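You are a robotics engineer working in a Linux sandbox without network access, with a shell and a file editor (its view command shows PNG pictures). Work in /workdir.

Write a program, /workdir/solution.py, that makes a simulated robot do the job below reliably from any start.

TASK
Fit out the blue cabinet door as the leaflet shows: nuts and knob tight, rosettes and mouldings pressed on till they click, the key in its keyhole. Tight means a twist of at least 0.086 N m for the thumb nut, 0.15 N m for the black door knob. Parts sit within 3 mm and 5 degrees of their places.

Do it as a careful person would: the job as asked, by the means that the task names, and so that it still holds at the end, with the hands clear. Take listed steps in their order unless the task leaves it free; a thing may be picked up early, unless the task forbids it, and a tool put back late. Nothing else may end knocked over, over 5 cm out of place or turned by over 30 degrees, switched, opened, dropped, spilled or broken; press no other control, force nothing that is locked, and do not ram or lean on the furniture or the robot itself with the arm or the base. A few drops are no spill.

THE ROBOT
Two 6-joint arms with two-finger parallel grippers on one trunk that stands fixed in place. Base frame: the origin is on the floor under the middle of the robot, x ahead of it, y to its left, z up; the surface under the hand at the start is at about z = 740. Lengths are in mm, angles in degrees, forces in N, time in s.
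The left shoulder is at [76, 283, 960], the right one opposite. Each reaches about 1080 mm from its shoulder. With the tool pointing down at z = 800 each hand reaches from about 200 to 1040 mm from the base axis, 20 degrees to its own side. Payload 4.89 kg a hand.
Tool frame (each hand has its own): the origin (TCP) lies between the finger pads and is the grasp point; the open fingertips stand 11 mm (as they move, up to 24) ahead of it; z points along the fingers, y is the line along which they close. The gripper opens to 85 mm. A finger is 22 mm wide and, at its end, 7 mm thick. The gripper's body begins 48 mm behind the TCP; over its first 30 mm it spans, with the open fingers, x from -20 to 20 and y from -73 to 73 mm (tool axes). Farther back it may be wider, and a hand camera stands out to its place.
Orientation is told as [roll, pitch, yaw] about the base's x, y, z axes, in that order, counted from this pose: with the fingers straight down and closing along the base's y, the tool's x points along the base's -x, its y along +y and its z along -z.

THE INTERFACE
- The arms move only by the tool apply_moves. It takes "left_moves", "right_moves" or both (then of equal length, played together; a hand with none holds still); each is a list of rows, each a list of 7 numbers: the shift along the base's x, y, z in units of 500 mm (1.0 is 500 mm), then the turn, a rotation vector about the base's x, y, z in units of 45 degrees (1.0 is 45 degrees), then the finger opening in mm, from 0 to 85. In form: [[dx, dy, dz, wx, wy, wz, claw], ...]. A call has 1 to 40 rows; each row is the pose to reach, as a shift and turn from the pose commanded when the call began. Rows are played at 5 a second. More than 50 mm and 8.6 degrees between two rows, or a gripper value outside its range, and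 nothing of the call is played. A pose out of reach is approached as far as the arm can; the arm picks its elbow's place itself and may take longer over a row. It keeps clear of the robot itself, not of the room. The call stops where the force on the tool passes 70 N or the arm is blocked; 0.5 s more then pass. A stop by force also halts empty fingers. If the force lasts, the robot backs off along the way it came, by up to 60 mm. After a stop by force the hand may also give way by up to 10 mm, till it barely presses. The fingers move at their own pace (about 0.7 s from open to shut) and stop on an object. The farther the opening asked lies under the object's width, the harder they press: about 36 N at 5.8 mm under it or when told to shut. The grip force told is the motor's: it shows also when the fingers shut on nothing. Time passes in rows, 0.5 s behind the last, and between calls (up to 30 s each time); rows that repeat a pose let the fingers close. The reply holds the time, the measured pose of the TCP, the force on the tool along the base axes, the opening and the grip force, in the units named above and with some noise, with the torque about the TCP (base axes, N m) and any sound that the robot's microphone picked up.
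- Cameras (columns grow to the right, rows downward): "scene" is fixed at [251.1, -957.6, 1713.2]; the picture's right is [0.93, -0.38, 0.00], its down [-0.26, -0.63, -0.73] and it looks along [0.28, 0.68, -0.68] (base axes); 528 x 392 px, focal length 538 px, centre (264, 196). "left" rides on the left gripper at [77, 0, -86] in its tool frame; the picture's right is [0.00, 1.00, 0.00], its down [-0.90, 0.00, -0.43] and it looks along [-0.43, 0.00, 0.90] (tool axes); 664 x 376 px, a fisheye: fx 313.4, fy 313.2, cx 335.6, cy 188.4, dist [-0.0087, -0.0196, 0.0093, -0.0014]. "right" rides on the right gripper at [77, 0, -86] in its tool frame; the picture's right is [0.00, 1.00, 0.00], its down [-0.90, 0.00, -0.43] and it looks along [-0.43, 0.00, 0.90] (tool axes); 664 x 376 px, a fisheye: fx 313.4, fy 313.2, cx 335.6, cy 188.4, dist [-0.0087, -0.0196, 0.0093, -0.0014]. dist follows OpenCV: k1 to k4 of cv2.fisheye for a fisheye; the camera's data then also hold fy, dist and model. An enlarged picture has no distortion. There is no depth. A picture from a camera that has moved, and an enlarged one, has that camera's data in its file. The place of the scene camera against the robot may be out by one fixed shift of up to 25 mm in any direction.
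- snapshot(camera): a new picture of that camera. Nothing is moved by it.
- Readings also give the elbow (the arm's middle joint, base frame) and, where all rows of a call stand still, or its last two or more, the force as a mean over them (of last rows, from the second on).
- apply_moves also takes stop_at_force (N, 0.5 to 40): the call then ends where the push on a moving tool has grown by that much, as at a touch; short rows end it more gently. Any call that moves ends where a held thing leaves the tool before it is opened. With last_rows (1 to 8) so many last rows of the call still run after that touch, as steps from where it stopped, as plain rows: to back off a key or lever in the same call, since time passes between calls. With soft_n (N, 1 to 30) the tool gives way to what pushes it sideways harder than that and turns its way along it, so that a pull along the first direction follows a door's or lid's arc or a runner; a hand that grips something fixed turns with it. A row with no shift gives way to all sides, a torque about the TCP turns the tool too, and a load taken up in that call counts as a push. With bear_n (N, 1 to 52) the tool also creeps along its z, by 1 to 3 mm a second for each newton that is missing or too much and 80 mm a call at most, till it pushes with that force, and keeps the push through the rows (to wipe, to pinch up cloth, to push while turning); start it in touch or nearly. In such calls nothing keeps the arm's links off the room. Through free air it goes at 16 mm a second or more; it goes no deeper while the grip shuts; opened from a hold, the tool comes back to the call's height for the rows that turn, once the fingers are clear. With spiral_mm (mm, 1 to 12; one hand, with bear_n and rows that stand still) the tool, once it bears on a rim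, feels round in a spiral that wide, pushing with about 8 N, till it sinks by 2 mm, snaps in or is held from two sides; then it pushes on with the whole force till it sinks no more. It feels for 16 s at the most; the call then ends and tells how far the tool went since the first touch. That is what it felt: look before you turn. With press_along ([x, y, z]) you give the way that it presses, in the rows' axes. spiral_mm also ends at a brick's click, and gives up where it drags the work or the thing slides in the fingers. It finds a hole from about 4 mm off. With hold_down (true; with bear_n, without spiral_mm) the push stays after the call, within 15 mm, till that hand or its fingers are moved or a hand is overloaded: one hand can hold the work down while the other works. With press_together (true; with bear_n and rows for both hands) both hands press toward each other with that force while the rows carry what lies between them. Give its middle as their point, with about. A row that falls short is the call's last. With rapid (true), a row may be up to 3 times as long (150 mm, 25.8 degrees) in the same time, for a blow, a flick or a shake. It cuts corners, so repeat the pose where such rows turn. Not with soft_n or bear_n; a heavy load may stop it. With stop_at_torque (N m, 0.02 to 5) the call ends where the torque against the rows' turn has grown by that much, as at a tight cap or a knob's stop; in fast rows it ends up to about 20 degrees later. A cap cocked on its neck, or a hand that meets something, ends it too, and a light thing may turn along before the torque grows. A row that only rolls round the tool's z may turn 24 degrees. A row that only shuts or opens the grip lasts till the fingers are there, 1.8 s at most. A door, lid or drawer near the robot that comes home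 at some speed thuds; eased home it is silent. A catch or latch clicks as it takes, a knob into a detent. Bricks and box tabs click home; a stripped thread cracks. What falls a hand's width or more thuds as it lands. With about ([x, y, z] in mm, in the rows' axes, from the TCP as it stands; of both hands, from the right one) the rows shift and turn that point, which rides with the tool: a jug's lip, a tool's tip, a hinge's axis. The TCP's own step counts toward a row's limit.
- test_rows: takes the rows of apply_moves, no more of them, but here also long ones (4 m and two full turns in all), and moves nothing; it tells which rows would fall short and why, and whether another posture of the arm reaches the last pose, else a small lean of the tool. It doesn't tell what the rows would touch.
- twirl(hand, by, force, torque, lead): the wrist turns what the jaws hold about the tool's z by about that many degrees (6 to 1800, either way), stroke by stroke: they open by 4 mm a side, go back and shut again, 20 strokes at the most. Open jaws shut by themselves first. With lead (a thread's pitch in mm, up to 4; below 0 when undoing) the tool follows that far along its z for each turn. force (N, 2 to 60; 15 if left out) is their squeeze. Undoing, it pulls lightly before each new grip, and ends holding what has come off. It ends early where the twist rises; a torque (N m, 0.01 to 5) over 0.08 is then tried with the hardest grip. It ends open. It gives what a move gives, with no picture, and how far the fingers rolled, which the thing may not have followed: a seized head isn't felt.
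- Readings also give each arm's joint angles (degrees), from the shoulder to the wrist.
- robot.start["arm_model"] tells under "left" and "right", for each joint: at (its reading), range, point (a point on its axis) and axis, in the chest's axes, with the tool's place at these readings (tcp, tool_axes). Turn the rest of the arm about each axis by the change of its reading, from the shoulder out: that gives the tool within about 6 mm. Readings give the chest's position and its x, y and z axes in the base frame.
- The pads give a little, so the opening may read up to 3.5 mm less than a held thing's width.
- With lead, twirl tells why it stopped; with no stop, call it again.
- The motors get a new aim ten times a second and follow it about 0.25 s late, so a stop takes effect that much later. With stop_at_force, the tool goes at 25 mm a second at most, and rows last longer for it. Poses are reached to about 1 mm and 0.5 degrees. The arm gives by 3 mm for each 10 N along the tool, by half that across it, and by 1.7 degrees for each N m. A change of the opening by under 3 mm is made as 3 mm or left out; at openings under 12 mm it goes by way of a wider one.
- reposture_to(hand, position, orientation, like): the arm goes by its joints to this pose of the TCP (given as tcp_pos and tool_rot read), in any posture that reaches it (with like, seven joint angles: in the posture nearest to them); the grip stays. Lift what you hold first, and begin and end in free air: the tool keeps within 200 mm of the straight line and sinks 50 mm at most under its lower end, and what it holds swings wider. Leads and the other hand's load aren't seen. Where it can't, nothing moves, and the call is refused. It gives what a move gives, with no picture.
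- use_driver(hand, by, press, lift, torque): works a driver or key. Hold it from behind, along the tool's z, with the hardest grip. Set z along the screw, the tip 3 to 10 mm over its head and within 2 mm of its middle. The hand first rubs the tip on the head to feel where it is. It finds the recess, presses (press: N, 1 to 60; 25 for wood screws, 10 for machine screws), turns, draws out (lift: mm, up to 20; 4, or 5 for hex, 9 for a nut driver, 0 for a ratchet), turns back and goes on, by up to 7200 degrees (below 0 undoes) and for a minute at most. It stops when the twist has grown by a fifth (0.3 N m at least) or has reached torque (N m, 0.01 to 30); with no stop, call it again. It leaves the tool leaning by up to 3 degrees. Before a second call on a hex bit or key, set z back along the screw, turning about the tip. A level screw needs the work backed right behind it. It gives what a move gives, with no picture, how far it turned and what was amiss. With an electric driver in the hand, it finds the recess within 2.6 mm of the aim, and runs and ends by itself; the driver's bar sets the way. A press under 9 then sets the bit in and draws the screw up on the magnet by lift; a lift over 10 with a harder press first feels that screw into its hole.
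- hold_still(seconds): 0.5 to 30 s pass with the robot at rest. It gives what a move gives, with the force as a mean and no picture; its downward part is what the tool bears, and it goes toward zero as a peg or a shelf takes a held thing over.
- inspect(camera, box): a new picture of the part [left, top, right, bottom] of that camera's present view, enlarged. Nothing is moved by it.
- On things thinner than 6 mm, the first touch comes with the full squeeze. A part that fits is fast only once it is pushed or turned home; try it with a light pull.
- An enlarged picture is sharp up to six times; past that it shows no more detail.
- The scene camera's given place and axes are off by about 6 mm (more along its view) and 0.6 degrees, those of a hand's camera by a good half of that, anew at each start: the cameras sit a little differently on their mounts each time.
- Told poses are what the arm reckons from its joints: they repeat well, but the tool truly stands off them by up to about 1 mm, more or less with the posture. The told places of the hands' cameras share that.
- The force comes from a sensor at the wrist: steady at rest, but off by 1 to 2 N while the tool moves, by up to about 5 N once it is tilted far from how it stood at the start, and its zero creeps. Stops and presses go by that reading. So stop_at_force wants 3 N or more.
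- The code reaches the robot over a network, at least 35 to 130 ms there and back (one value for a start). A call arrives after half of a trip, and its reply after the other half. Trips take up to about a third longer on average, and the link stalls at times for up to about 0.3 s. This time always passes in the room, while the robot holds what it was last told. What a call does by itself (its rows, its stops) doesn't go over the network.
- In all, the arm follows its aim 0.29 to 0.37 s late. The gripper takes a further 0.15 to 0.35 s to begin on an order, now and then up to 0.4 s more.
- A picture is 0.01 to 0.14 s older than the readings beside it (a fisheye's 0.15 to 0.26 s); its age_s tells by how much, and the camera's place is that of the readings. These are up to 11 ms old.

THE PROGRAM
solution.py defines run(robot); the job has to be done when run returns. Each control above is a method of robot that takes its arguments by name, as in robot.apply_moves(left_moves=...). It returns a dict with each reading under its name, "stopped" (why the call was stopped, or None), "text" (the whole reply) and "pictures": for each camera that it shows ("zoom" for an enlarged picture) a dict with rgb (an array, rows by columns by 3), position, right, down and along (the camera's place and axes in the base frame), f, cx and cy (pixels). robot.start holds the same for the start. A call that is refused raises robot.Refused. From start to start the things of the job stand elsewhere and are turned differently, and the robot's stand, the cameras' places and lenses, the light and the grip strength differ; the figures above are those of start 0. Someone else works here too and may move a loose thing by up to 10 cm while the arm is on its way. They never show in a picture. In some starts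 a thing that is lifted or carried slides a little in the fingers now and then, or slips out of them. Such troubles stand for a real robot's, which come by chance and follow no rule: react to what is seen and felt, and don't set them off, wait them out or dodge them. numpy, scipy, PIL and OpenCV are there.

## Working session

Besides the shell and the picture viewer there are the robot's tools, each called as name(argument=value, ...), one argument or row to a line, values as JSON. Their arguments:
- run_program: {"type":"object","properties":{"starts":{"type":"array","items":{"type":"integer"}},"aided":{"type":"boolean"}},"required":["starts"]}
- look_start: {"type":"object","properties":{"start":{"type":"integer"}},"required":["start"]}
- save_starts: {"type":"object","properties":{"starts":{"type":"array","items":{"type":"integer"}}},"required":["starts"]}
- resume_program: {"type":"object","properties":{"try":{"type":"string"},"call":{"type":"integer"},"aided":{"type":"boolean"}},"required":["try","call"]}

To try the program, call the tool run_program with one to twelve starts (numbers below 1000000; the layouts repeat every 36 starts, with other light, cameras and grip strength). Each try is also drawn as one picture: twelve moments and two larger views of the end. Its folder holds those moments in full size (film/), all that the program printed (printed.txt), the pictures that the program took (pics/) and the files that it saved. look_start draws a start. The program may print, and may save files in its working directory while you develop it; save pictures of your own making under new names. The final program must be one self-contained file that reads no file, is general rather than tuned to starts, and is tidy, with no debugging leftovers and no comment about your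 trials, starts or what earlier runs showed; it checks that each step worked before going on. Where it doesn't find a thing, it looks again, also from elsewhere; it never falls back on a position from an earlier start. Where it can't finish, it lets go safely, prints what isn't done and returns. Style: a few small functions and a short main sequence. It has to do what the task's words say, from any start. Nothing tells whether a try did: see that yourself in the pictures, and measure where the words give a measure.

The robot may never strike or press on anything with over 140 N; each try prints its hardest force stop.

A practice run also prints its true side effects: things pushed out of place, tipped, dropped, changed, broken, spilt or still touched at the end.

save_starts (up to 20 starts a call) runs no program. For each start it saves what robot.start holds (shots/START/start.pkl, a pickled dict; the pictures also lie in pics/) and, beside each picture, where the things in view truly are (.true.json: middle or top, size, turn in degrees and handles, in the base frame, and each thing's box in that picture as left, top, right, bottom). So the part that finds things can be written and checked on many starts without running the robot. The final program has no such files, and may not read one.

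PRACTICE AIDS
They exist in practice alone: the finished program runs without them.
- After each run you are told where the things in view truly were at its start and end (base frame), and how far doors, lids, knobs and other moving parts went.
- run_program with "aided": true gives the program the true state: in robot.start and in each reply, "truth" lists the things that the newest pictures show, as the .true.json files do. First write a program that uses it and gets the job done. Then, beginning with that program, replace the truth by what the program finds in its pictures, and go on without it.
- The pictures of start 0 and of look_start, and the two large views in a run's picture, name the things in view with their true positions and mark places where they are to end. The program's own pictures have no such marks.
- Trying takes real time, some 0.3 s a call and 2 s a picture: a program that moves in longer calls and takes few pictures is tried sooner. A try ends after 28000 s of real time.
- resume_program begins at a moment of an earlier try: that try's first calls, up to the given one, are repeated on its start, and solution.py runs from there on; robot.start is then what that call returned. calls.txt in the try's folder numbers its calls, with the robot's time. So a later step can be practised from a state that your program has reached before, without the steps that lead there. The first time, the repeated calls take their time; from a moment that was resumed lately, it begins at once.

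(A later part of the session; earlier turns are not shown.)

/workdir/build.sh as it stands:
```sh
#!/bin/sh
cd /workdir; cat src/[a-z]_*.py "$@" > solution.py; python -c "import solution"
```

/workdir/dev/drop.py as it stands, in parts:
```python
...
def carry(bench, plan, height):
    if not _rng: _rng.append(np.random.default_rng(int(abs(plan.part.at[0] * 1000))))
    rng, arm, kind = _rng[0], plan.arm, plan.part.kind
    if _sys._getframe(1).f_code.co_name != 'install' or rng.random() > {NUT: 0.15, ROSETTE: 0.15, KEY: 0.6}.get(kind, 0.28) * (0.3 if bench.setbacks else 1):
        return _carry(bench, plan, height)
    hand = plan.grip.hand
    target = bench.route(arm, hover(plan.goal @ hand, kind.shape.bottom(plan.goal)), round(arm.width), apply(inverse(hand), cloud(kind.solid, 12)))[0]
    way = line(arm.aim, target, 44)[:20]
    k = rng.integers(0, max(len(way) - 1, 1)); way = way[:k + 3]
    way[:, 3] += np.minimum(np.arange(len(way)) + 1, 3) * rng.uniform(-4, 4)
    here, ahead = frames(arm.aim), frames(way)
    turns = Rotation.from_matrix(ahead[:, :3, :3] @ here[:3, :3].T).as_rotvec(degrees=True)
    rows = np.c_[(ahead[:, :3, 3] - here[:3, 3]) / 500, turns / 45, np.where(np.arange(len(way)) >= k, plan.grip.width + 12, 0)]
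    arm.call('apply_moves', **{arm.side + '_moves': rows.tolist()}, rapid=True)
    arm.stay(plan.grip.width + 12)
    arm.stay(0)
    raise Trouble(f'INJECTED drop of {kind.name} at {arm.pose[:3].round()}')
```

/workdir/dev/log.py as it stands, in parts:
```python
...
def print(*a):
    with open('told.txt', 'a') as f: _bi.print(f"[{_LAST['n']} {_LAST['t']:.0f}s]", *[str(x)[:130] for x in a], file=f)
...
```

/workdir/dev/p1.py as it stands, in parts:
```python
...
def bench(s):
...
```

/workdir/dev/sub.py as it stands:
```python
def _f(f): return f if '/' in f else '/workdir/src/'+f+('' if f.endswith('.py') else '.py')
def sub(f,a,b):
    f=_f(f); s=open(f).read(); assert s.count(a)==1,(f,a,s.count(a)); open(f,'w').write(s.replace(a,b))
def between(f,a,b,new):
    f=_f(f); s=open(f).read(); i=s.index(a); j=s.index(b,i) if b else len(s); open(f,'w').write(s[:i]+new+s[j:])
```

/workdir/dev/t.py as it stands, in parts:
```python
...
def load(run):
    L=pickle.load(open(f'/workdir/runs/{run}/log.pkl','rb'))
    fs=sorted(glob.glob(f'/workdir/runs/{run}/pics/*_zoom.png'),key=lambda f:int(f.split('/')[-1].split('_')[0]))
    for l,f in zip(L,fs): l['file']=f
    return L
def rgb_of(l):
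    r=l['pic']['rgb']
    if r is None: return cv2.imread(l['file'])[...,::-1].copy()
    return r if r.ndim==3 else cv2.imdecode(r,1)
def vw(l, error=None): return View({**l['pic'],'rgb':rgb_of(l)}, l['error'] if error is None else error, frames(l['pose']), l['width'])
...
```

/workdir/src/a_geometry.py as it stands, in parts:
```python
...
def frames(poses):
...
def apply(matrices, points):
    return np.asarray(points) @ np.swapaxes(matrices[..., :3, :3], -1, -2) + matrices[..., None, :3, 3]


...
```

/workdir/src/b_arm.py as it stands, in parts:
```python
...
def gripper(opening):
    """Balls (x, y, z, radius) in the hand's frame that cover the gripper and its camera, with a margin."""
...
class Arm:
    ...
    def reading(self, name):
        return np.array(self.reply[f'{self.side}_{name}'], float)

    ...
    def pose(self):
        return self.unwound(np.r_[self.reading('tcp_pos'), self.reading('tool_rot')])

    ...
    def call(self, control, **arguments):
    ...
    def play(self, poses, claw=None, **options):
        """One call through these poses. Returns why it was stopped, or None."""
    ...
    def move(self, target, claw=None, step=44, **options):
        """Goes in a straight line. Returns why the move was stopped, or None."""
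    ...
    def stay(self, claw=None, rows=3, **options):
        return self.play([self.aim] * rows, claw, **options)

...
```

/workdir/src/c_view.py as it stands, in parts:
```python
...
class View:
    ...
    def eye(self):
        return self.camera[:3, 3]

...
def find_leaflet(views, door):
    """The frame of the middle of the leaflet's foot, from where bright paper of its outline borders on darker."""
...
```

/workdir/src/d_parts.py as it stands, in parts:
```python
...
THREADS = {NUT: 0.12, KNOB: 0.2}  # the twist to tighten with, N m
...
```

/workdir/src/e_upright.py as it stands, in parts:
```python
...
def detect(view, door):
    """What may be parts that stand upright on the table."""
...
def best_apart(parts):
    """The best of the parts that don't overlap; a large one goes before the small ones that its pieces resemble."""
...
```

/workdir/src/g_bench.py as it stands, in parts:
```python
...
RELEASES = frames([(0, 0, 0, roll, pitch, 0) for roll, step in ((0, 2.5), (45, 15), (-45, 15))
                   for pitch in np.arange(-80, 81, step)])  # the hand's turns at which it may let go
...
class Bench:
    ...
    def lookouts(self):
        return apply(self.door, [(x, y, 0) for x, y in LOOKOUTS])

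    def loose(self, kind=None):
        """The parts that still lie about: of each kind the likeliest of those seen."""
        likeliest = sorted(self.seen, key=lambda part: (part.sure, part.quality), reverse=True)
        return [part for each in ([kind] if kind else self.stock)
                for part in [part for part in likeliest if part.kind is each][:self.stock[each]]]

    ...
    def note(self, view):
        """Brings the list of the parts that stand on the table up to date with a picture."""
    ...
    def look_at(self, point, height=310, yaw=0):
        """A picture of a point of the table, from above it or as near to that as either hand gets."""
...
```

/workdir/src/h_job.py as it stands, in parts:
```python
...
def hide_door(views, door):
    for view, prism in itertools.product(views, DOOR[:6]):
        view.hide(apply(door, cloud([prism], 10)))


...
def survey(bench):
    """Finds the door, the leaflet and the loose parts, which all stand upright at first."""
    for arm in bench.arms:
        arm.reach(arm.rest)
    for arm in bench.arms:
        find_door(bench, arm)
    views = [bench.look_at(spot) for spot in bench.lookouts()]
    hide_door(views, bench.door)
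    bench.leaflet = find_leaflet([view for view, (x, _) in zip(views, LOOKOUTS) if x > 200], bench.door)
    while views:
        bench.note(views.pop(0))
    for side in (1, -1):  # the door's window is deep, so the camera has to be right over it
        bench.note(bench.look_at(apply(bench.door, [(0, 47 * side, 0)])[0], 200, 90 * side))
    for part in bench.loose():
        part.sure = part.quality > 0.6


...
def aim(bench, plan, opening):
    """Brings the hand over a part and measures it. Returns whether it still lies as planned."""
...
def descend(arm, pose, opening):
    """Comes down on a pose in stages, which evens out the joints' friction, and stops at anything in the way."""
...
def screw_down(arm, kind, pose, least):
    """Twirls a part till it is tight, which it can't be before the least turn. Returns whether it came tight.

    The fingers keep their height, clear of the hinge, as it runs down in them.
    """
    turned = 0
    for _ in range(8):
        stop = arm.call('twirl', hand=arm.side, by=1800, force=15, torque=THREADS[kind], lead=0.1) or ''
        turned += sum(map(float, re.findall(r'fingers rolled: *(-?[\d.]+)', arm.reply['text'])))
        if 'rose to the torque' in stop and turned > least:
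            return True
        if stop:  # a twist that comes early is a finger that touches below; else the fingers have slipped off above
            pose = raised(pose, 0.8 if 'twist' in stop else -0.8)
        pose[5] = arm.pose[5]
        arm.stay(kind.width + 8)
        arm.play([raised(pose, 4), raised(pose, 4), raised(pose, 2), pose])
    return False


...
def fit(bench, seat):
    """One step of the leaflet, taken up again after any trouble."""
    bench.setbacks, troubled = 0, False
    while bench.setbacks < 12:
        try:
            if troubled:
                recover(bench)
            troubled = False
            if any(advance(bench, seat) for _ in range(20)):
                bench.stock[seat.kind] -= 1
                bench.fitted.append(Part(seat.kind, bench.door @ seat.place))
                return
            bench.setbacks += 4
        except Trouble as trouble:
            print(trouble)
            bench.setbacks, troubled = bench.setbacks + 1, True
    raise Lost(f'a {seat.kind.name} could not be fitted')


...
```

```bash
cd /workdir; cat > dev/torquetest.py <<'E'

POSES = [("knob", 524.3, 10.2, 819.5, 32), ("nut", 718.5, -53.1, 809.0, 18), ("nut", 718.6, -97.2, 809.0, 18), ("nut", 718.4, 73.3, 809.0, 18), ("nut", 718.2, 117.3, 809.0, 18)]

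def run(robot):
    np.set_printoptions(suppress=True)
    arm = Arm(robot, 'left')
    def mz(n):
        return np.array([(arm.call('hold_still', seconds=0.5), arm.reading('moment')[2])[1] for _ in range(n)])
    for name, x, y, z, w in POSES:
        arm.move(np.r_[arm.pose[:2], 870, 0, 0, arm.pose[5]])
        arm.move(np.array([x, y, 870, 0, 0, 0.]), w + 8)
        descend(arm, np.array([x, y, z, 0, 0, 0.]), w + 8)
        zero = mz(10)
        arm.stay(0); arm.stay(0)
        home, out = arm.aim.copy(), []
        for turn in (-1, -2, -3, -4, -5, -6, -5, -4, -3, -2, -1, 0):
            arm.play([home + [0, 0, 0, 0, 0, turn]] * 2)
            out.append('%.1f:%.3f' % (arm.pose[5] - home[5], mz(4).mean() - zero.mean()))
        print(name, 'zero %.3f sd %.3f' % (zero.mean(), zero.std()), *out)
        arm.stay(w + 8)
    arm.move(np.r_[arm.pose[:2], 870, 0, 0, arm.pose[5]])
E
./build.sh dev/torquetest.py
```

```text
(no output)
```

resume_program(
  try="027_start48",
  call=270,
)

```text
start 48: the program ran to its end; ended at 1643 s after 396 calls; force stops 0; side effects: none; picture: runs/029_start48/film.png
truly, at the start (base frame, mm): brass hinge middle [453.0, 293.0, 746.0], turned 6.0 degrees; brass hinge middle [884.0, 379.0, 746.0], turned -79.0 degrees; knob backplate middle [480.0, 446.0, 744.0], turned 137.0 degrees; stencilled panel middle [512.0, -307.0, 749.0], turned 91.0 degrees; cabinet key middle [667.0, 416.0, 777.0], turned -74.0 degrees; thumb nut middle [405.0, 98.0, 750.0], turned 34.0 degrees; thumb nut middle [643.0, -15.0, 750.0], turned -69.0 degrees; thumb nut middle [594.0, 275.0, 750.0], turned -56.0 degrees; thumb nut middle [433.0, 229.0, 750.0], turned -104.0 degrees; black door knob middle [705.0, 213.0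, 756.0], turned 68.0 degrees; carved rosette middle [697.0, 308.0, 748.0], turned -110.0 degrees; carved rosette middle [582.0, 323.0, 748.0], turned 122.0 degrees; carved rosette middle [645.0, 525.0, 748.0], turned -4.0 degrees; carved rosette middle [463.0, 104.0, 748.0], turned 170.0 degrees; long moulding middle [436.0, -66.0, 746.0], turned -83.0 degrees; long moulding middle [923.0, -260.0, 746.0], turned 101.0 degrees
truly, at the end (base frame, mm): brass hinge middle [724.0, 95.0, 778.0], turned -90.0 degrees; brass hinge middle [724.0, -75.0, 778.0], turned -90.0 degrees; knob backplate middle [523.0, 10.0, 776.0], turned 137.0 degrees; stencilled panel middle [512.0, -307.0, 749.0], turned 91.0 degrees; cabinet key middle [667.0, 416.0, 777.0], turned -74.0 degrees; thumb nut middle [717.0, 117.0, 785.0], turned 25.0 degrees; thumb nut middle [717.0, 73.0, 785.0], turned -82.0 degrees; black door knob middle [524.0, 10.0, 797.0], turned 54.0 degrees; carved rosette middle [697.0, 308.0, 748.0], turned -110.0 degrees; carved rosette middle [582.0, 323.0, 748.0], turned 122.0 degrees; carved rosette middle [645.0, 525.0, 748.0], turned -4.0 degrees; carved rosette middle [463.0, 104.0, 748.0], turned 170.0 degrees; long moulding middle [436.0, -66.0, 746.0], turned -83.0 degrees; long moulding middle [923.0, -260.0, 746.0], turned 101.0 degrees; short moulding middle [820.0, -312.0, 746.0], turned 142.0 degrees; short moulding middle [775.0, -202.0, 746.0], turned 107.0 degrees
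knob zero 0.010 sd 0.004 -0.3:0.050 -1.8:0.012 -2.6:-0.027 -3.5:-0.052 -4.4:-0.030 -5.6:0.125 -5.3:-0.118 -4.4:-0.082 -3.5:-0.115 -2.2:-0.065 -1.7:-0.045 -0.1:-0.062
nut zero -0.006 sd 0.005 -0.8:0.066 -2.0:0.061 -3.0:0.064 -3.4:0.069 -4.8:0.053 -5.7:0.058 -5.7:-0.004 -4.1:-0.002 -3.1:-0.004 -2.1:0.011 -1.3:0.013 -0.2:0.024
nut zero 0.011 sd 0.003 -0.9:0.039 -1.9:0.029 -3.1:0.017 -3.6:0.019 -5.1:0.037 -5.6:0.046 -5.6:-0.011 -4.0:0.002 -3.2:-0.024 -2.5:-0.019 -1.3:0.004 -0.2:0.019
nut zero 0.010 sd 0.000 -0.8:0.005 -1.9:-0.002 -2.9:0.020 -3.9:0.035 -4.8:0.028 -5.8:0.015 -5.2:-0.025 -4.2:-0.025 -3.2:-0.017 -2.2:-0.020 -1.2:-0.010 -0.2:0.000
nut zero 0.004 sd 0.005 -0.5:0.031 -1.9:0.031 -2.9:0.039 -3.5:0.051 -5.0:0.046 -6.1:0.034 -5.2:-0.029 -4.2:-0.037 -2.9:0.021 -2.0:-0.007 -1.1:-0.014 -0.2:-0.004
```

```bash
cd /workdir; cat > dev/torquetest.py <<'E'

POSES = [("knob", 524.3, 10.2, 819.5, 32), ("nut", 718.6, -97.2, 809.0, 18), ("nut", 718.4, 73.3, 809.0, 18)]

def run(robot):
    np.set_printoptions(suppress=True)
    arm = Arm(robot, 'left')
    for name, x, y, z, w in POSES:
        arm.move(np.r_[arm.pose[:2], 870, 0, 0, arm.pose[5]])
        arm.move(np.array([x, y, 870, 0, 0, 40.]), w + 8)
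        descend(arm, np.array([x, y, z, 0, 0, 40.]), w + 8)
        zero = arm.reading('moment')[2]
        arm.stay(0); arm.stay(0)
        home, out = arm.aim.copy(), []
        arm.move(home + [0, 0, 0, 0, 0, 50])
        for limit in (0.04, 0.06, 0.08, 0.1, 0.12, 0.15, 0.2, 0.25, 0.3, 0.4, 0.5):
            arm.stay(w + 5); arm.stay(0)
            before = arm.reading('moment')[2] - zero
            here = np.r_[home[:5], arm.pose[5]]
            stop = arm.play([here + [0, 0, 0, 0, 0, -k] for k in range(1, 41)], stop_at_torque=limit)
            out.append('%.2f(%+.2f):%.0f%s[%.2f]%s' % (limit, before, home[5] - arm.pose[5], 'S' if stop else '', arm.reading('moment')[2] - zero, [l for l in arm.reply['text'].split('\n') if 'heard' in l] or ''))
            if arm.pose[5] < -120: break
        print(name, *out)
        arm.stay(w + 8)
    arm.move(np.r_[arm.pose[:2], 870, 0, 0, arm.pose[5]])
E
./build.sh dev/torquetest.py
```

```text
(no output)
```

resume_program(
  try="027_start48",
  call=270,
)

```text
start 48: the program ran to its end; ended at 1490 s after 130 calls; force stops 0; side effects: none; picture: runs/030_start48/film.png
truly, at the start (base frame, mm): brass hinge middle [453.0, 293.0, 746.0], turned 6.0 degrees; brass hinge middle [884.0, 379.0, 746.0], turned -79.0 degrees; knob backplate middle [480.0, 446.0, 744.0], turned 137.0 degrees; stencilled panel middle [512.0, -307.0, 749.0], turned 91.0 degrees; cabinet key middle [667.0, 416.0, 777.0], turned -74.0 degrees; thumb nut middle [405.0, 98.0, 750.0], turned 34.0 degrees; thumb nut middle [643.0, -15.0, 750.0], turned -69.0 degrees; thumb nut middle [594.0, 275.0, 750.0], turned -56.0 degrees; thumb nut middle [433.0, 229.0, 750.0], turned -104.0 degrees; black door knob middle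 [705.0, 213.0, 756.0], turned 68.0 degrees; carved rosette middle [697.0, 308.0, 748.0], turned -110.0 degrees; carved rosette middle [582.0, 323.0, 748.0], turned 122.0 degrees; carved rosette middle [645.0, 525.0, 748.0], turned -4.0 degrees; carved rosette middle [463.0, 104.0, 748.0], turned 170.0 degrees; long moulding middle [436.0, -66.0, 746.0], turned -83.0 degrees; long moulding middle [923.0, -260.0, 746.0], turned 101.0 degrees
truly, at the end (base frame, mm): brass hinge middle [724.0, 95.0, 778.0], turned -90.0 degrees; brass hinge middle [724.0, -75.0, 778.0], turned -90.0 degrees; knob backplate middle [523.0, 10.0, 776.0], turned 137.0 degrees; stencilled panel middle [512.0, -307.0, 749.0], turned 91.0 degrees; cabinet key middle [667.0, 416.0, 777.0], turned -74.0 degrees; thumb nut middle [717.0, 117.0, 785.0], turned 23.0 degrees; thumb nut middle [717.0, 73.0, 785.0], turned -100.0 degrees; black door knob middle [524.0, 10.0, 797.0], turned 39.0 degrees; carved rosette middle [697.0, 308.0, 748.0], turned -110.0 degrees; carved rosette middle [582.0, 323.0, 748.0], turned 122.0 degrees; carved rosette middle [645.0, 525.0, 748.0], turned -4.0 degrees; carved rosette middle [463.0, 104.0, 748.0], turned 170.0 degrees; long moulding middle [436.0, -66.0, 746.0], turned -83.0 degrees; long moulding middle [923.0, -260.0, 746.0], turned 101.0 degrees; short moulding middle [820.0, -312.0, 746.0], turned 142.0 degrees; short moulding middle [775.0, -202.0, 746.0], turned 107.0 degrees
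knob 0.04(+0.00):-26S[-0.05] 0.06(+0.01):-21S[-0.01] 0.08(+0.03):-12S[-0.11] 0.10(+0.01):-11S[-0.13] 0.12(+0.01):-10S[-0.12] 0.15(+0.02):-8S[-0.04] 0.20(+0.01):-5S[-0.10] 0.25(+0.03):-2S[-0.18] 0.30(+0.00):-0S[-0.06] 0.40(-0.01):6S[-0.21] 0.50(-0.02):13S[-0.37]
nut 0.04(-0.03):-49S[-0.03] 0.06(-0.01):-49S[-0.02] 0.08(-0.01):-8[0.05] 0.10(+0.00):-8S[-0.06] 0.12(-0.01):-0S[-0.01] 0.15(+0.00):2S[-0.10] 0.20(+0.02):13S[-0.19] 0.25(+0.01):17S[-0.09] 0.30(+0.06):27S[-0.16] 0.40(-0.02):33S[-0.24] 0.50(-0.06):73[0.17]
nut 0.04(+0.00):-49S[-0.02] 0.06(+0.02):-48S[0.00] 0.08(+0.01):-9[0.06] 0.10(+0.03):-8S[-0.09] 0.12(+0.05):-2S[-0.15] 0.15(+0.03):-1S[-0.12] 0.20(+0.01):2S[0.00] 0.25(+0.06):6S[-0.22] 0.30(+0.06):45[0.17] 0.40(-0.07):85[0.31] 0.50(-0.10):125[0.14]
```

```bash
cd /workdir/dev; python - <<'E'
from sub import *
sub('h_job', """        if 'rose to the torque' in stop and turned > least:
            return True
""", """        if 'rose to the torque' in stop and turned > least:
            arm.call('twirl', hand=arm.side, by=30, force=15, torque=1.45 * THREADS[kind])  # a last nip, for a margin
            return True
""")
sub('h_job', """        except Trouble as trouble:
            print(trouble)
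            bench.setbacks, troubled""", """        except (Trouble, ValueError) as trouble:  # the latter from a picture that nothing can be fitted to
            print(trouble)
            bench.setbacks, troubled""")
between('h_job', "    views = [bench.look_at(spot)", "    for part in bench.loose():\n        part.sure", '''    views = [view for spot in bench.lookouts() for view in bench.look_at(spot)]
    hide_door(views, bench.door)
    bench.leaflet = find_leaflet([view for view in views if view.eye[0] > bench.door[0, 3] - 30], bench.door)
    while views:
        bench.note(views.pop(0))
    for side in (1, -1):  # the door's window is deep, so the camera has to be right over it
        for view in bench.look_at(apply(bench.door, [(0, 47 * side, 0)])[0], 200, 90 * side):
            bench.note(view)
''') if False else None
E
python - <<'E'
from t import *
for r in ('027_start39','027_start42','027_start55'):
    L=load(r); print([(round(vw(l).eye[0]-l['door'][0,3])) for l in L[12:24]])
E
sed -i 's/{NUT: 0.15, ROSETTE: 0.15, KEY: 0.6}.get(kind, 0.28)/{NUT: 0.08, ROSETTE: 0.1, KEY: 0.65}.get(kind, 0.2)/' drop.py; cd ..; ./build.sh dev/log.py dev/drop.py; cd dev; OMP_NUM_THREADS=1 timeout 300 python - <<'E'
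from t import *
import pickle
# refactoring check: the tidied detector against the older one on a logged picture
old={}; exec(''.join(open(f).read() for f in sorted(glob.glob('/workdir/bak/src3/[a-z]_*.py'))),old)
L=load('027_start42')
print(np.abs(gripper(30)-old['gripper'](30)).max(), len(RELEASES), len(old['RELEASES']))
for l in L[14:20:2]:
    a=best_apart(detect(vw(l),l['door'])); b=old['best_apart'](old['detect'](old['View']({**l['pic'],'rgb':rgb_of(l)},l['error'],frames(l['pose']),l['width']),l['door']))
    print(len(a),len(b),max([np.abs(p.place-q.place).max() for p,q in zip(a,b)]+[0]))
E
OMP_NUM_THREADS=1 timeout 200 python x6.py "range(0,82,14)" | tail -4
```

```text
[-282, -83, 7, 47, -83, -283, -291, -90, 0, 40, -90, -290]
[-283, -83, 87, 127, -83, -284, -288, -87, 122, 123, -87, -287]
[-287, -86, 43, 104, -87, -286, -286, -86, 64, 104, -87, -287]
0.0 87 87
15 15 0.0
11 11 0.0
15 15 0.0
28 hinge [ 0.2 -0.2  0.6] 167 168 0.60 3s 
42 hinge [ 1.6 -0.2 -0.3] 0 0 0.58 3s 
56 key [0.  0.5 0.3] 90 90 0.59 4s 
70 moulding [-0.1 -0.   0.8] 0 0 0.56 4s 
```

run_program(
  starts=[36,40,43,44,46,49,52,53,75,81,86,91],
)

```text
start 36: the program ran to its end; ended at 2360 s after 822 calls; force stops 0; side effects: none; picture: runs/031_start36/film.png
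truly, at the start (base frame, mm): brass hinge middle [608.0, 315.0, 746.0], turned 56.0 degrees; brass hinge middle [446.0, 130.0, 746.0], turned -147.0 degrees; knob backplate middle [968.0, 230.0, 744.0], turned 52.0 degrees; stencilled panel middle [474.0, -287.0, 749.0], turned 170.0 degrees; cabinet key middle [701.0, 352.0, 777.0], turned -96.0 degrees; thumb nut middle [772.0, 191.0, 750.0], turned 151.0 degrees; thumb nut middle [756.0, 302.0, 750.0], turned -44.0 degrees; thumb nut middle [523.0, 284.0, 750.0], turned -169.0 degrees; thumb nut middle [364.0, 219.0, 750.0], turned -56.0 degrees; black door knob middle [763.0, 97.0, 756.0], turned 164.0 degrees; carved rosette middle [597.0, 5.0, 748.0], turned -68.0 degrees; carved rosette middle [651.0, 481.0, 748.0], turned -147.0 degrees; carved rosette middle [581.0, 167.0, 748.0], turned -111.0 degrees; carved rosette middle [830.0, 204.0, 748.0], turned 30.0 degrees; long moulding middle [780.0, -287.0, 746.0], turned -83.0 degrees; long moulding middle [772.0, -76.0, 746.0], turned -108.0 degrees
truly, at the end (base frame, mm): brass hinge middle [724.0, 45.0, 778.0], turned -90.0 degrees; brass hinge middle [724.0, -125.0, 778.0], turned -90.0 degrees; knob backplate middle [524.0, -39.0, 776.0], turned 118.0 degrees; stencilled panel middle [620.0, -40.0, 776.0], turned 90.0 degrees; cabinet key middle [524.0, -99.0, 785.0], turned -90.0 degrees; thumb nut middle [717.0, -103.0, 785.0], turned 132.0 degrees; thumb nut middle [717.0, -147.0, 785.0], turned 54.0 degrees; thumb nut middle [717.0, 23.0, 785.0], turned 171.0 degrees; thumb nut middle [717.0, 67.0, 785.0], turned -74.0 degrees; black door knob middle [524.0, -40.0, 797.0], turned 121.0 degrees; carved rosette middle [684.0, 62.0, 780.0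], turned -64.0 degrees; carved rosette middle [556.0, -142.0, 780.0], turned -146.0 degrees; carved rosette middle [684.0, -142.0, 780.0], turned -100.0 degrees; carved rosette middle [556.0, 62.0, 780.0], turned 45.0 degrees; long moulding middle [684.0, -40.0, 779.0], turned 90.0 degrees; long moulding middle [556.0, -40.0, 779.0], turned 90.0 degrees
fitted 18 MB 542 cpu 189

start 40: the program ran to its end; ended at 2232 s after 777 calls; force stops 0; side effects: none; picture: runs/031_start40/film.png
truly, at the start (base frame, mm): brass hinge middle [634.0, 299.0, 746.0], turned -17.0 degrees; brass hinge middle [729.0, 474.0, 746.0], turned 0.0 degrees; knob backplate middle [771.0, 155.0, 744.0], turned -6.0 degrees; stencilled panel middle [479.0, -315.0, 749.0], turned 99.0 degrees; cabinet key middle [804.0, 353.0, 777.0], turned -95.0 degrees; thumb nut middle [654.0, -50.0, 750.0], turned -154.0 degrees; thumb nut middle [633.0, 484.0, 750.0], turned 137.0 degrees; thumb nut middle [622.0, 142.0, 750.0], turned -38.0 degrees; thumb nut middle [749.0, 379.0, 750.0], turned 4.0 degrees; black door knob middle [1023.0, 304.0, 756.0], turned -33.0 degrees; carved rosette middle [506.0, 118.0, 748.0], turned 33.0 degrees; carved rosette middle [605.0, 201.0, 748.0], turned 22.0 degrees; carved rosette middle [1008.0, 216.0, 748.0], turned 82.0 degrees; carved rosette middle [836.0, 150.0, 748.0], turned -68.0 degrees; long moulding middle [639.0, -388.0, 746.0], turned -100.0 degrees; long moulding middle [719.0, -382.0, 746.0], turned -89.0 degrees
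truly, at the end (base frame, mm): brass hinge middle [774.0, 46.0, 778.0], turned -89.0 degrees; brass hinge middle [774.0, -125.0, 778.0], turned -90.0 degrees; knob backplate middle [574.0, -40.0, 776.0], turned 63.0 degrees; stencilled panel middle [670.0, -39.0, 776.0], turned 90.0 degrees; cabinet key middle [574.0, -99.0, 785.0], turned -90.0 degrees; thumb nut middle [767.0, 67.0, 785.0], turned -176.0 degrees; thumb nut middle [767.0, -147.0, 785.0], turned 62.0 degrees; thumb nut middle [767.0, -103.0, 785.0], turned -12.0 degrees; thumb nut middle [767.0, 23.0, 785.0], turned -15.0 degrees; black door knob middle [574.0, -40.0, 797.0], turned -64.0 degrees; carved rosette middle [734.0, -142.0, 780.0], turned 31.0 degrees; carved rosette middle [734.0, 62.0, 780.0], turned 22.0 degrees; carved rosette middle [606.0, -142.0, 780.0], turned 168.0 degrees; carved rosette middle [606.0, 62.0, 780.0], turned -113.0 degrees; long moulding middle [734.0, -40.0, 779.0], turned -90.0 degrees; long moulding middle [606.0, -40.0, 779.0], turned 90.0 degrees
fitted 18 MB 498 cpu 136

start 43: the program ran to its end; ended at 4137 s after 2003 calls; force stops 0; side effects: none; picture: runs/031_start43/film.png
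truly, at the start (base frame, mm): brass hinge middle [645.0, 207.0, 746.0], turned -85.0 degrees; brass hinge middle [641.0, 502.0, 746.0], turned 33.0 degrees; knob backplate middle [433.0, 55.0, 744.0], turned 49.0 degrees; stencilled panel middle [619.0, -351.0, 749.0], turned -91.0 degrees; cabinet key middle [717.0, 290.0, 777.0], turned -80.0 degrees; thumb nut middle [449.0, 382.0, 750.0], turned -61.0 degrees; thumb nut middle [437.0, -111.0, 750.0], turned -171.0 degrees; thumb nut middle [589.0, 187.0, 750.0], turned -48.0 degrees; thumb nut middle [727.0, 198.0, 750.0], turned 36.0 degrees; black door knob middle [465.0, 264.0, 756.0], turned 146.0 degrees; carved rosette middle [781.0, 168.0, 748.0], turned -82.0 degrees; carved rosette middle [508.0, 139.0, 748.0], turned 79.0 degrees; carved rosette middle [683.0, 393.0, 748.0], turned 29.0 degrees; carved rosette middle [586.0, 396.0, 748.0], turned -178.0 degrees; long moulding middle [397.0, -263.0, 746.0], turned 69.0 degrees; long moulding middle [783.0, -393.0, 746.0], turned 180.0 degrees
truly, at the end (base frame, mm): brass hinge middle [724.0, 46.0, 778.0], turned -90.0 degrees; brass hinge middle [724.0, -124.0, 778.0], turned -90.0 degrees; knob backplate middle [524.0, -39.0, 776.0], turned 49.0 degrees; stencilled panel middle [621.0, -39.0, 776.0], turned -90.0 degrees; cabinet key middle [717.0, 290.0, 777.0], turned -80.0 degrees; thumb nut middle [717.0, 23.0, 785.0], turned -80.0 degrees; thumb nut middle [717.0, 67.0, 785.0], turned -160.0 degrees; thumb nut middle [717.0, -147.0, 785.0], turned -43.0 degrees; thumb nut middle [717.0, -103.0, 785.0], turned 17.0 degrees; black door knob middle [524.0, -40.0, 797.0], turned 124.0 degrees; carved rosette middle [684.0, 62.0, 780.0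], turned -78.0 degrees; carved rosette middle [556.0, -142.0, 780.0], turned -172.0 degrees; carved rosette middle [556.0, 62.0, 780.0], turned -16.0 degrees; carved rosette middle [684.0, -142.0, 780.0], turned -178.0 degrees; long moulding middle [556.0, -40.0, 779.0], turned -90.0 degrees; long moulding middle [684.0, -40.0, 779.0], turned 90.0 degrees
fitted 17 MB 527 cpu 813

start 44: the program ran to its end; ended at 2768 s after 1016 calls; force stops 0; side effects: none; picture: runs/031_start44/film.png
truly, at the start (base frame, mm): brass hinge middle [957.0, 337.0, 746.0], turned 23.0 degrees; brass hinge middle [683.0, 186.0, 746.0], turned 156.0 degrees; knob backplate middle [788.0, 205.0, 744.0], turned 83.0 degrees; stencilled panel middle [592.0, -228.0, 749.0], turned 122.0 degrees; cabinet key middle [735.0, 290.0, 777.0], turned -119.0 degrees; thumb nut middle [618.0, 81.0, 750.0], turned -110.0 degrees; thumb nut middle [539.0, 74.0, 750.0], turned 131.0 degrees; thumb nut middle [1056.0, 311.0, 750.0], turned 94.0 degrees; thumb nut middle [580.0, 288.0, 750.0], turned 6.0 degrees; black door knob middle [513.0, 290.0, 756.0], turned 90.0 degrees; carved rosette middle [935.0, 185.0, 748.0], turned -130.0 degrees; carved rosette middle [687.0, 367.0, 748.0], turned 177.0 degrees; carved rosette middle [713.0, 414.0, 748.0], turned 67.0 degrees; carved rosette middle [859.0, 284.0, 748.0], turned 166.0 degrees; long moulding middle [914.0, 45.0, 746.0], turned 77.0 degrees; long moulding middle [810.0, -323.0, 746.0], turned 104.0 degrees
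truly, at the end (base frame, mm): brass hinge middle [874.0, 46.0, 778.0], turned -90.0 degrees; brass hinge middle [874.0, -125.0, 778.0], turned -91.0 degrees; knob backplate middle [674.0, -40.0, 776.0], turned 83.0 degrees; stencilled panel middle [770.0, -40.0, 776.0], turned 90.0 degrees; cabinet key middle [674.0, -98.0, 785.0], turned -89.0 degrees; thumb nut middle [867.0, 67.0, 785.0], turned -115.0 degrees; thumb nut middle [867.0, 23.0, 785.0], turned 108.0 degrees; thumb nut middle [867.0, -147.0, 785.0], turned 64.0 degrees; thumb nut middle [867.0, -103.0, 785.0], turned -16.0 degrees; black door knob middle [674.0, -40.0, 797.0], turned 68.0 degrees; carved rosette middle [706.0, -142.0, 780.0], turned -78.0 degrees; carved rosette middle [834.0, 62.0, 780.0], turned 163.0 degrees; carved rosette middle [834.0, -142.0, 780.0], turned 30.0 degrees; carved rosette middle [706.0, 62.0, 780.0], turned 121.0 degrees; long moulding middle [834.0, -40.0, 779.0], turned -90.0 degrees; long moulding middle [706.0, -40.0, 779.0], turned 90.0 degrees
fitted 18 MB 529 cpu 254

start 46: the program ran to its end; ended at 4117 s after 1757 calls; force stops 0; side effects: none; picture: runs/031_start46/film.png
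truly, at the start (base frame, mm): brass hinge middle [379.0, 310.0, 746.0], turned 153.0 degrees; brass hinge middle [762.0, 480.0, 746.0], turned -107.0 degrees; knob backplate middle [643.0, 283.0, 744.0], turned 47.0 degrees; stencilled panel middle [399.0, -211.0, 749.0], turned -108.0 degrees; cabinet key middle [700.0, 376.0, 777.0], turned -82.0 degrees; thumb nut middle [549.0, 315.0, 750.0], turned 127.0 degrees; thumb nut middle [482.0, 387.0, 750.0], turned -124.0 degrees; thumb nut middle [708.0, 232.0, 750.0], turned -156.0 degrees; thumb nut middle [529.0, 472.0, 750.0], turned 68.0 degrees; black door knob middle [436.0, 22.0, 756.0], turned 30.0 degrees; carved rosette middle [719.0, -176.0, 748.0], turned -106.0 degrees; carved rosette middle [779.0, 240.0, 748.0], turned -141.0 degrees; carved rosette middle [923.0, 359.0, 748.0], turned 178.0 degrees; carved rosette middle [553.0, 209.0, 748.0], turned -136.0 degrees; long moulding middle [573.0, -308.0, 746.0], turned -77.0 degrees; long moulding middle [628.0, -339.0, 746.0], turned -91.0 degrees
truly, at the end (base frame, mm): brass hinge middle [724.0, 94.0, 778.0], turned -90.0 degrees; brass hinge middle [724.0, -75.0, 778.0], turned -90.0 degrees; knob backplate middle [524.0, 11.0, 776.0], turned 46.0 degrees; stencilled panel middle [619.0, 10.0, 776.0], turned -90.0 degrees; cabinet key middle [420.0, -18.0, 743.0], turned 0.0 degrees; thumb nut middle [717.0, 73.0, 785.0], turned 48.0 degrees; thumb nut middle [717.0, -97.0, 785.0], turned -141.0 degrees; thumb nut middle [717.0, -53.0, 785.0], turned -127.0 degrees; thumb nut middle [717.0, 117.0, 785.0], turned 65.0 degrees; black door knob middle [524.0, 10.0, 797.0], turned 3.0 degrees; carved rosette middle [556.0, -92.0, 780.0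], turned -1.0 degrees; carved rosette middle [684.0, -92.0, 780.0], turned -148.0 degrees; carved rosette middle [556.0, 112.0, 780.0], turned 116.0 degrees; carved rosette middle [684.0, 112.0, 780.0], turned -136.0 degrees; long moulding middle [684.0, 10.0, 779.0], turned 90.0 degrees; long moulding middle [556.0, 10.0, 779.0], turned -90.0 degrees
fitted 17 MB 551 cpu 399

start 49: the program ran to its end; ended at 3290 s after 1287 calls; force stops 0; side effects: none; picture: runs/031_start49/film.png
truly, at the start (base frame, mm): brass hinge middle [562.0, 18.0, 746.0], turned -74.0 degrees; brass hinge middle [520.0, 297.0, 746.0], turned -84.0 degrees; knob backplate middle [631.0, 198.0, 744.0], turned 31.0 degrees; stencilled panel middle [529.0, -263.0, 749.0], turned -53.0 degrees; cabinet key middle [795.0, 294.0, 777.0], turned -94.0 degrees; thumb nut middle [634.0, 336.0, 750.0], turned -152.0 degrees; thumb nut middle [902.0, 456.0, 750.0], turned 6.0 degrees; thumb nut middle [584.0, 253.0, 750.0], turned 100.0 degrees; thumb nut middle [572.0, 109.0, 750.0], turned 117.0 degrees; black door knob middle [866.0, -48.0, 756.0], turned -125.0 degrees; carved rosette middle [856.0, 21.0, 748.0], turned -10.0 degrees; carved rosette middle [839.0, 198.0, 748.0], turned 178.0 degrees; carved rosette middle [717.0, 396.0, 748.0], turned -32.0 degrees; carved rosette middle [936.0, 393.0, 748.0], turned 174.0 degrees; long moulding middle [924.0, -389.0, 746.0], turned -114.0 degrees; long moulding middle [725.0, -267.0, 746.0], turned -104.0 degrees
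truly, at the end (base frame, mm): brass hinge middle [823.0, -75.0, 778.0], turned -90.0 degrees; brass hinge middle [824.0, 96.0, 778.0], turned -90.0 degrees; knob backplate middle [624.0, 9.0, 776.0], turned 91.0 degrees; stencilled panel middle [721.0, 10.0, 776.0], turned -90.0 degrees; cabinet key middle [495.0, -62.0, 743.0], turned -1.0 degrees; thumb nut middle [817.0, -53.0, 785.0], turned -178.0 degrees; thumb nut middle [817.0, -97.0, 785.0], turned -39.0 degrees; thumb nut middle [817.0, 73.0, 785.0], turned 83.0 degrees; thumb nut middle [817.0, 117.0, 785.0], turned 100.0 degrees; black door knob middle [624.0, 10.0, 797.0], turned -165.0 degrees; carved rosette middle [656.0, -92.0, 780.0], turned 53.0 degrees; carved rosette middle [784.0, -92.0, 780.0], turned 150.0 degrees; carved rosette middle [784.0, 112.0, 780.0], turned -30.0 degrees; carved rosette middle [656.0, 112.0, 780.0], turned 123.0 degrees; long moulding middle [784.0, 10.0, 779.0], turned 90.0 degrees; long moulding middle [656.0, 10.0, 779.0], turned 90.0 degrees
fitted 17 MB 540 cpu 324

start 52: the program ran to its end; ended at 5395 s after 2328 calls; force stops 0; side effects: none; picture: runs/031_start52/film.png
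truly, at the start (base frame, mm): brass hinge middle [715.0, 334.0, 746.0], turned -13.0 degrees; brass hinge middle [713.0, 537.0, 746.0], turned 157.0 degrees; knob backplate middle [943.0, 305.0, 744.0], turned -32.0 degrees; stencilled panel middle [612.0, -330.0, 749.0], turned 161.0 degrees; cabinet key middle [784.0, 419.0, 777.0], turned -113.0 degrees; thumb nut middle [495.0, 162.0, 750.0], turned -167.0 degrees; thumb nut middle [550.0, 134.0, 750.0], turned -135.0 degrees; thumb nut middle [678.0, 198.0, 750.0], turned 165.0 degrees; thumb nut middle [982.0, 480.0, 750.0], turned 155.0 degrees; black door knob middle [856.0, 229.0, 756.0], turned -42.0 degrees; carved rosette middle [821.0, 294.0, 748.0], turned -65.0 degrees; carved rosette middle [962.0, 417.0, 748.0], turned -160.0 degrees; carved rosette middle [796.0, 233.0, 748.0], turned 86.0 degrees; carved rosette middle [901.0, 91.0, 748.0], turned -2.0 degrees; long moulding middle [793.0, -358.0, 746.0], turned 97.0 degrees; long moulding middle [892.0, -300.0, 746.0], turned -111.0 degrees
truly, at the end (base frame, mm): brass hinge middle [874.0, 96.0, 778.0], turned -90.0 degrees; brass hinge middle [874.0, -75.0, 778.0], turned -90.0 degrees; knob backplate middle [674.0, 10.0, 776.0], turned 5.0 degrees; stencilled panel middle [771.0, 10.0, 776.0], turned -90.0 degrees; cabinet key middle [569.0, 83.0, 743.0], turned 0.0 degrees; thumb nut middle [867.0, 73.0, 785.0], turned -167.0 degrees; thumb nut middle [867.0, 117.0, 785.0], turned 98.0 degrees; thumb nut middle [867.0, -53.0, 785.0], turned 144.0 degrees; thumb nut middle [867.0, -97.0, 785.0], turned 98.0 degrees; black door knob middle [674.0, 10.0, 797.0], turned -65.0 degrees; carved rosette middle [834.0, 112.0, 780.0], turned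 -65.0 degrees; carved rosette middle [706.0, -92.0, 780.0], turned -114.0 degrees; carved rosette middle [706.0, 112.0, 780.0], turned 26.0 degrees; carved rosette middle [834.0, -92.0, 780.0], turned 7.0 degrees; long moulding middle [706.0, 10.0, 779.0], turned -90.0 degrees; long moulding middle [834.0, 10.0, 779.0], turned -90.0 degrees
fitted 17 MB 541 cpu 788

start 53: the program ran to its end; ended at 2233 s after 793 calls; force stops 0; side effects: none; picture: runs/031_start53/film.png
truly, at the start (base frame, mm): brass hinge middle [458.0, -103.0, 746.0], turned -116.0 degrees; brass hinge middle [886.0, 413.0, 746.0], turned -175.0 degrees; knob backplate middle [758.0, -96.0, 744.0], turned 152.0 degrees; stencilled panel middle [403.0, -302.0, 749.0], turned 133.0 degrees; cabinet key middle [791.0, 289.0, 777.0], turned -95.0 degrees; thumb nut middle [787.0, 113.0, 750.0], turned 159.0 degrees; thumb nut middle [665.0, 220.0, 750.0], turned -176.0 degrees; thumb nut middle [570.0, 194.0, 750.0], turned 121.0 degrees; thumb nut middle [771.0, 193.0, 750.0], turned 3.0 degrees; black door knob middle [666.0, 504.0, 756.0], turned 85.0 degrees; carved rosette middle [479.0, 29.0, 748.0], turned 138.0 degrees; carved rosette middle [759.0, 25.0, 748.0], turned -169.0 degrees; carved rosette middle [688.0, 174.0, 748.0], turned -95.0 degrees; carved rosette middle [730.0, 424.0, 748.0], turned 120.0 degrees; long moulding middle [624.0, -327.0, 746.0], turned -80.0 degrees; long moulding middle [715.0, -319.0, 746.0], turned 87.0 degrees
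truly, at the end (base frame, mm): brass hinge middle [724.0, 44.0, 778.0], turned -90.0 degrees; brass hinge middle [723.0, -125.0, 778.0], turned -90.0 degrees; knob backplate middle [524.0, -40.0, 776.0], turned 141.0 degrees; stencilled panel middle [620.0, -40.0, 776.0], turned 90.0 degrees; cabinet key middle [524.0, -99.0, 785.0], turned -90.0 degrees; thumb nut middle [717.0, 23.0, 785.0], turned 139.0 degrees; thumb nut middle [717.0, 67.0, 785.0], turned 170.0 degrees; thumb nut middle [717.0, -147.0, 785.0], turned 101.0 degrees; thumb nut middle [717.0, -103.0, 785.0], turned -16.0 degrees; black door knob middle [524.0, -40.0, 797.0], turned 138.0 degrees; carved rosette middle [684.0, -142.0, 780.0], turned 138.0 degrees; carved rosette middle [556.0, 62.0, 780.0], turned 150.0 degrees; carved rosette middle [684.0, 62.0, 780.0], turned -98.0 degrees; carved rosette middle [556.0, -142.0, 780.0], turned 124.0 degrees; long moulding middle [684.0, -40.0, 779.0], turned 90.0 degrees; long moulding middle [556.0, -40.0, 779.0], turned 90.0 degrees
fitted 18 MB 559 cpu 176

start 75: the program ran to its end; ended at 2977 s after 1143 calls; force stops 0; side effects: none; picture: runs/031_start75/film.png
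truly, at the start (base frame, mm): brass hinge middle [686.0, 268.0, 746.0], turned 163.0 degrees; brass hinge middle [503.0, 337.0, 746.0], turned 141.0 degrees; knob backplate middle [948.0, 319.0, 744.0], turned -111.0 degrees; stencilled panel middle [562.0, -307.0, 749.0], turned 74.0 degrees; cabinet key middle [876.0, 323.0, 777.0], turned -106.0 degrees; thumb nut middle [783.0, 171.0, 750.0], turned 169.0 degrees; thumb nut middle [910.0, 2.0, 750.0], turned 77.0 degrees; thumb nut middle [627.0, 424.0, 750.0], turned 81.0 degrees; thumb nut middle [757.0, 276.0, 750.0], turned -168.0 degrees; black door knob middle [880.0, 207.0, 756.0], turned 135.0 degrees; carved rosette middle [757.0, 13.0, 748.0], turned 111.0 degrees; carved rosette middle [778.0, -51.0, 748.0], turned -136.0 degrees; carved rosette middle [801.0, 368.0, 748.0], turned 175.0 degrees; carved rosette middle [843.0, 467.0, 748.0], turned -15.0 degrees; long moulding middle [797.0, -334.0, 746.0], turned -103.0 degrees; long moulding middle [918.0, -443.0, 746.0], turned 98.0 degrees
truly, at the end (base frame, mm): brass hinge middle [874.0, 45.0, 778.0], turned -90.0 degrees; brass hinge middle [874.0, -125.0, 778.0], turned -90.0 degrees; knob backplate middle [674.0, -41.0, 776.0], turned -110.0 degrees; stencilled panel middle [770.0, -41.0, 776.0], turned 90.0 degrees; cabinet key middle [674.0, -99.0, 785.0], turned -90.0 degrees; thumb nut middle [867.0, -103.0, 785.0], turned 103.0 degrees; thumb nut middle [867.0, 23.0, 785.0], turned 62.0 degrees; thumb nut middle [867.0, -147.0, 785.0], turned 95.0 degrees; thumb nut middle [867.0, 67.0, 785.0], turned 173.0 degrees; black door knob middle [674.0, -40.0, 797.0], turned 111.0 degrees; carved rosette middle [706.0, 62.0, 780.0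], turned 61.0 degrees; carved rosette middle [834.0, -142.0, 780.0], turned -146.0 degrees; carved rosette middle [834.0, 62.0, 780.0], turned 151.0 degrees; carved rosette middle [706.0, -142.0, 780.0], turned -19.0 degrees; long moulding middle [834.0, -40.0, 779.0], turned 90.0 degrees; long moulding middle [706.0, -40.0, 779.0], turned -90.0 degrees
fitted 18 MB 552 cpu 306

start 81: the program ran to its end; ended at 4125 s after 1773 calls; force stops 0; side effects: none; picture: runs/031_start81/film.png
truly, at the start (base frame, mm): brass hinge middle [704.0, 245.0, 746.0], turned 2.0 degrees; brass hinge middle [785.0, 173.0, 746.0], turned -12.0 degrees; knob backplate middle [408.0, 289.0, 744.0], turned -28.0 degrees; stencilled panel middle [648.0, -335.0, 749.0], turned -97.0 degrees; cabinet key middle [831.0, 286.0, 777.0], turned -79.0 degrees; thumb nut middle [906.0, 347.0, 750.0], turned 5.0 degrees; thumb nut middle [394.0, 102.0, 750.0], turned -43.0 degrees; thumb nut middle [616.0, 220.0, 750.0], turned -169.0 degrees; thumb nut middle [678.0, 435.0, 750.0], turned 83.0 degrees; black door knob middle [857.0, 456.0, 756.0], turned 125.0 degrees; carved rosette middle [505.0, 65.0, 748.0], turned -61.0 degrees; carved rosette middle [814.0, 34.0, 748.0], turned 83.0 degrees; carved rosette middle [524.0, 300.0, 748.0], turned -101.0 degrees; carved rosette middle [649.0, 175.0, 748.0], turned -165.0 degrees; long moulding middle [835.0, -317.0, 746.0], turned 178.0 degrees; long moulding middle [454.0, -351.0, 746.0], turned 111.0 degrees
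truly, at the end (base frame, mm): brass hinge middle [774.0, -125.0, 778.0], turned -90.0 degrees; brass hinge middle [774.0, 45.0, 778.0], turned -90.0 degrees; knob backplate middle [574.0, -40.0, 776.0], turned -28.0 degrees; stencilled panel middle [671.0, -41.0, 776.0], turned 90.0 degrees; cabinet key middle [421.0, -63.0, 743.0], turned 180.0 degrees; thumb nut middle [767.0, -103.0, 785.0], turned 115.0 degrees; thumb nut middle [767.0, 67.0, 785.0], turned -64.0 degrees; thumb nut middle [767.0, 23.0, 785.0], turned 166.0 degrees; thumb nut middle [767.0, -147.0, 785.0], turned 17.0 degrees; black door knob middle [574.0, -40.0, 797.0], turned 5.0 degrees; carved rosette middle [734.0, 62.0, 780.0], turned -61.0 degrees; carved rosette middle [734.0, -142.0, 780.0], turned 75.0 degrees; carved rosette middle [606.0, 62.0, 780.0], turned -149.0 degrees; carved rosette middle [606.0, -142.0, 780.0], turned -89.0 degrees; long moulding middle [731.0, -40.0, 783.0], turned 87.0 degrees; long moulding middle [606.0, -40.0, 779.0], turned 90.0 degrees
fitted 17 MB 534 cpu 420

start 86: the program ran to its end; ended at 4157 s after 1563 calls; force stops 0; side effects: wd long1 is still touched; picture: runs/031_start86/film.png
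truly, at the start (base frame, mm): brass hinge middle [602.0, -8.0, 746.0], turned 1.0 degrees; brass hinge middle [940.0, 353.0, 746.0], turned 12.0 degrees; knob backplate middle [541.0, 224.0, 744.0], turned 23.0 degrees; stencilled panel middle [392.0, -83.0, 749.0], turned -71.0 degrees; cabinet key middle [718.0, 400.0, 777.0], turned -99.0 degrees; thumb nut middle [704.0, 304.0, 750.0], turned 130.0 degrees; thumb nut middle [800.0, 412.0, 750.0], turned 172.0 degrees; thumb nut middle [676.0, 458.0, 750.0], turned -160.0 degrees; thumb nut middle [439.0, 380.0, 750.0], turned 22.0 degrees; black door knob middle [785.0, 227.0, 756.0], turned -3.0 degrees; carved rosette middle [675.0, 220.0, 748.0], turned 94.0 degrees; carved rosette middle [774.0, 61.0, 748.0], turned -135.0 degrees; carved rosette middle [538.0, 282.0, 748.0], turned 108.0 degrees; carved rosette middle [748.0, 174.0, 748.0], turned -129.0 degrees; long moulding middle [755.0, -250.0, 746.0], turned -89.0 degrees; long moulding middle [696.0, -331.0, 746.0], turned -90.0 degrees
truly, at the end (base frame, mm): brass hinge middle [724.0, -75.0, 778.0], turned -90.0 degrees; brass hinge middle [724.0, 95.0, 778.0], turned -90.0 degrees; knob backplate middle [523.0, 10.0, 776.0], turned 23.0 degrees; stencilled panel middle [620.0, 10.0, 776.0], turned -90.0 degrees; cabinet key middle [718.0, 400.0, 777.0], turned -99.0 degrees; thumb nut middle [717.0, -53.0, 785.0], turned 114.0 degrees; thumb nut middle [717.0, 73.0, 785.0], turned 148.0 degrees; thumb nut middle [717.0, -97.0, 785.0], turned 160.0 degrees; thumb nut middle [717.0, 117.0, 785.0], turned 5.0 degrees; black door knob middle [524.0, 10.0, 797.0], turned 94.0 degrees; carved rosette middle [684.0, -92.0, 780.0], turned 96.0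 degrees; carved rosette middle [684.0, 112.0, 780.0], turned -119.0 degrees; carved rosette middle [556.0, 112.0, 780.0], turned 63.0 degrees; carved rosette middle [556.0, -92.0, 780.0], turned -128.0 degrees; long moulding middle [755.0, -250.0, 746.0], turned -89.0 degrees; long moulding middle [419.0, 89.0, 767.0], turned -170.0 degrees
fitted 13 MB 515 cpu 587

start 91: the program ran to its end; ended at 3784 s after 1548 calls; force stops 0; side effects: none; picture: runs/031_start91/film.png
truly, at the start (base frame, mm): brass hinge middle [536.0, -14.0, 746.0], turned -125.0 degrees; brass hinge middle [523.0, 169.0, 746.0], turned -162.0 degrees; knob backplate middle [852.0, -86.0, 744.0], turned 66.0 degrees; stencilled panel middle [630.0, -385.0, 749.0], turned -76.0 degrees; cabinet key middle [816.0, 276.0, 777.0], turned -123.0 degrees; thumb nut middle [612.0, 148.0, 750.0], turned -45.0 degrees; thumb nut middle [673.0, 283.0, 750.0], turned -144.0 degrees; thumb nut middle [896.0, 307.0, 750.0], turned -175.0 degrees; thumb nut middle [618.0, 474.0, 750.0], turned 150.0 degrees; black door knob middle [496.0, 354.0, 756.0], turned 102.0 degrees; carved rosette middle [700.0, 190.0, 748.0], turned 172.0 degrees; carved rosette middle [833.0, 190.0, 748.0], turned -43.0 degrees; carved rosette middle [562.0, 273.0, 748.0], turned 88.0 degrees; carved rosette middle [859.0, 68.0, 748.0], turned -22.0 degrees; long moulding middle [771.0, -318.0, 746.0], turned -90.0 degrees; long moulding middle [811.0, -331.0, 746.0], turned -93.0 degrees
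truly, at the end (base frame, mm): brass hinge middle [823.0, -125.0, 778.0], turned -90.0 degrees; brass hinge middle [823.0, 44.0, 778.0], turned -90.0 degrees; knob backplate middle [624.0, -40.0, 776.0], turned 94.0 degrees; stencilled panel middle [720.0, -40.0, 776.0], turned -90.0 degrees; cabinet key middle [816.0, 276.0, 777.0], turned -123.0 degrees; thumb nut middle [817.0, -103.0, 785.0], turned -66.0 degrees; thumb nut middle [817.0, 23.0, 785.0], turned -164.0 degrees; thumb nut middle [817.0, 67.0, 785.0], turned 169.0 degrees; thumb nut middle [817.0, -147.0, 785.0], turned 86.0 degrees; black door knob middle [624.0, -40.0, 797.0], turned 76.0 degrees; carved rosette middle [656.0, -142.0, 780.0], turned -149.0 degrees; carved rosette middle [656.0, 62.0, 780.0], turned -87.0 degrees; carved rosette middle [784.0, 62.0, 780.0], turned 87.0 degrees; carved rosette middle [784.0, -142.0, 780.0], turned -17.0 degrees; long moulding middle [521.0, -90.0, 746.0], turned -60.0 degrees; long moulding middle [470.0, 59.0, 746.0], turned 0.0 degrees
fitted 14 MB 553 cpu 607
```

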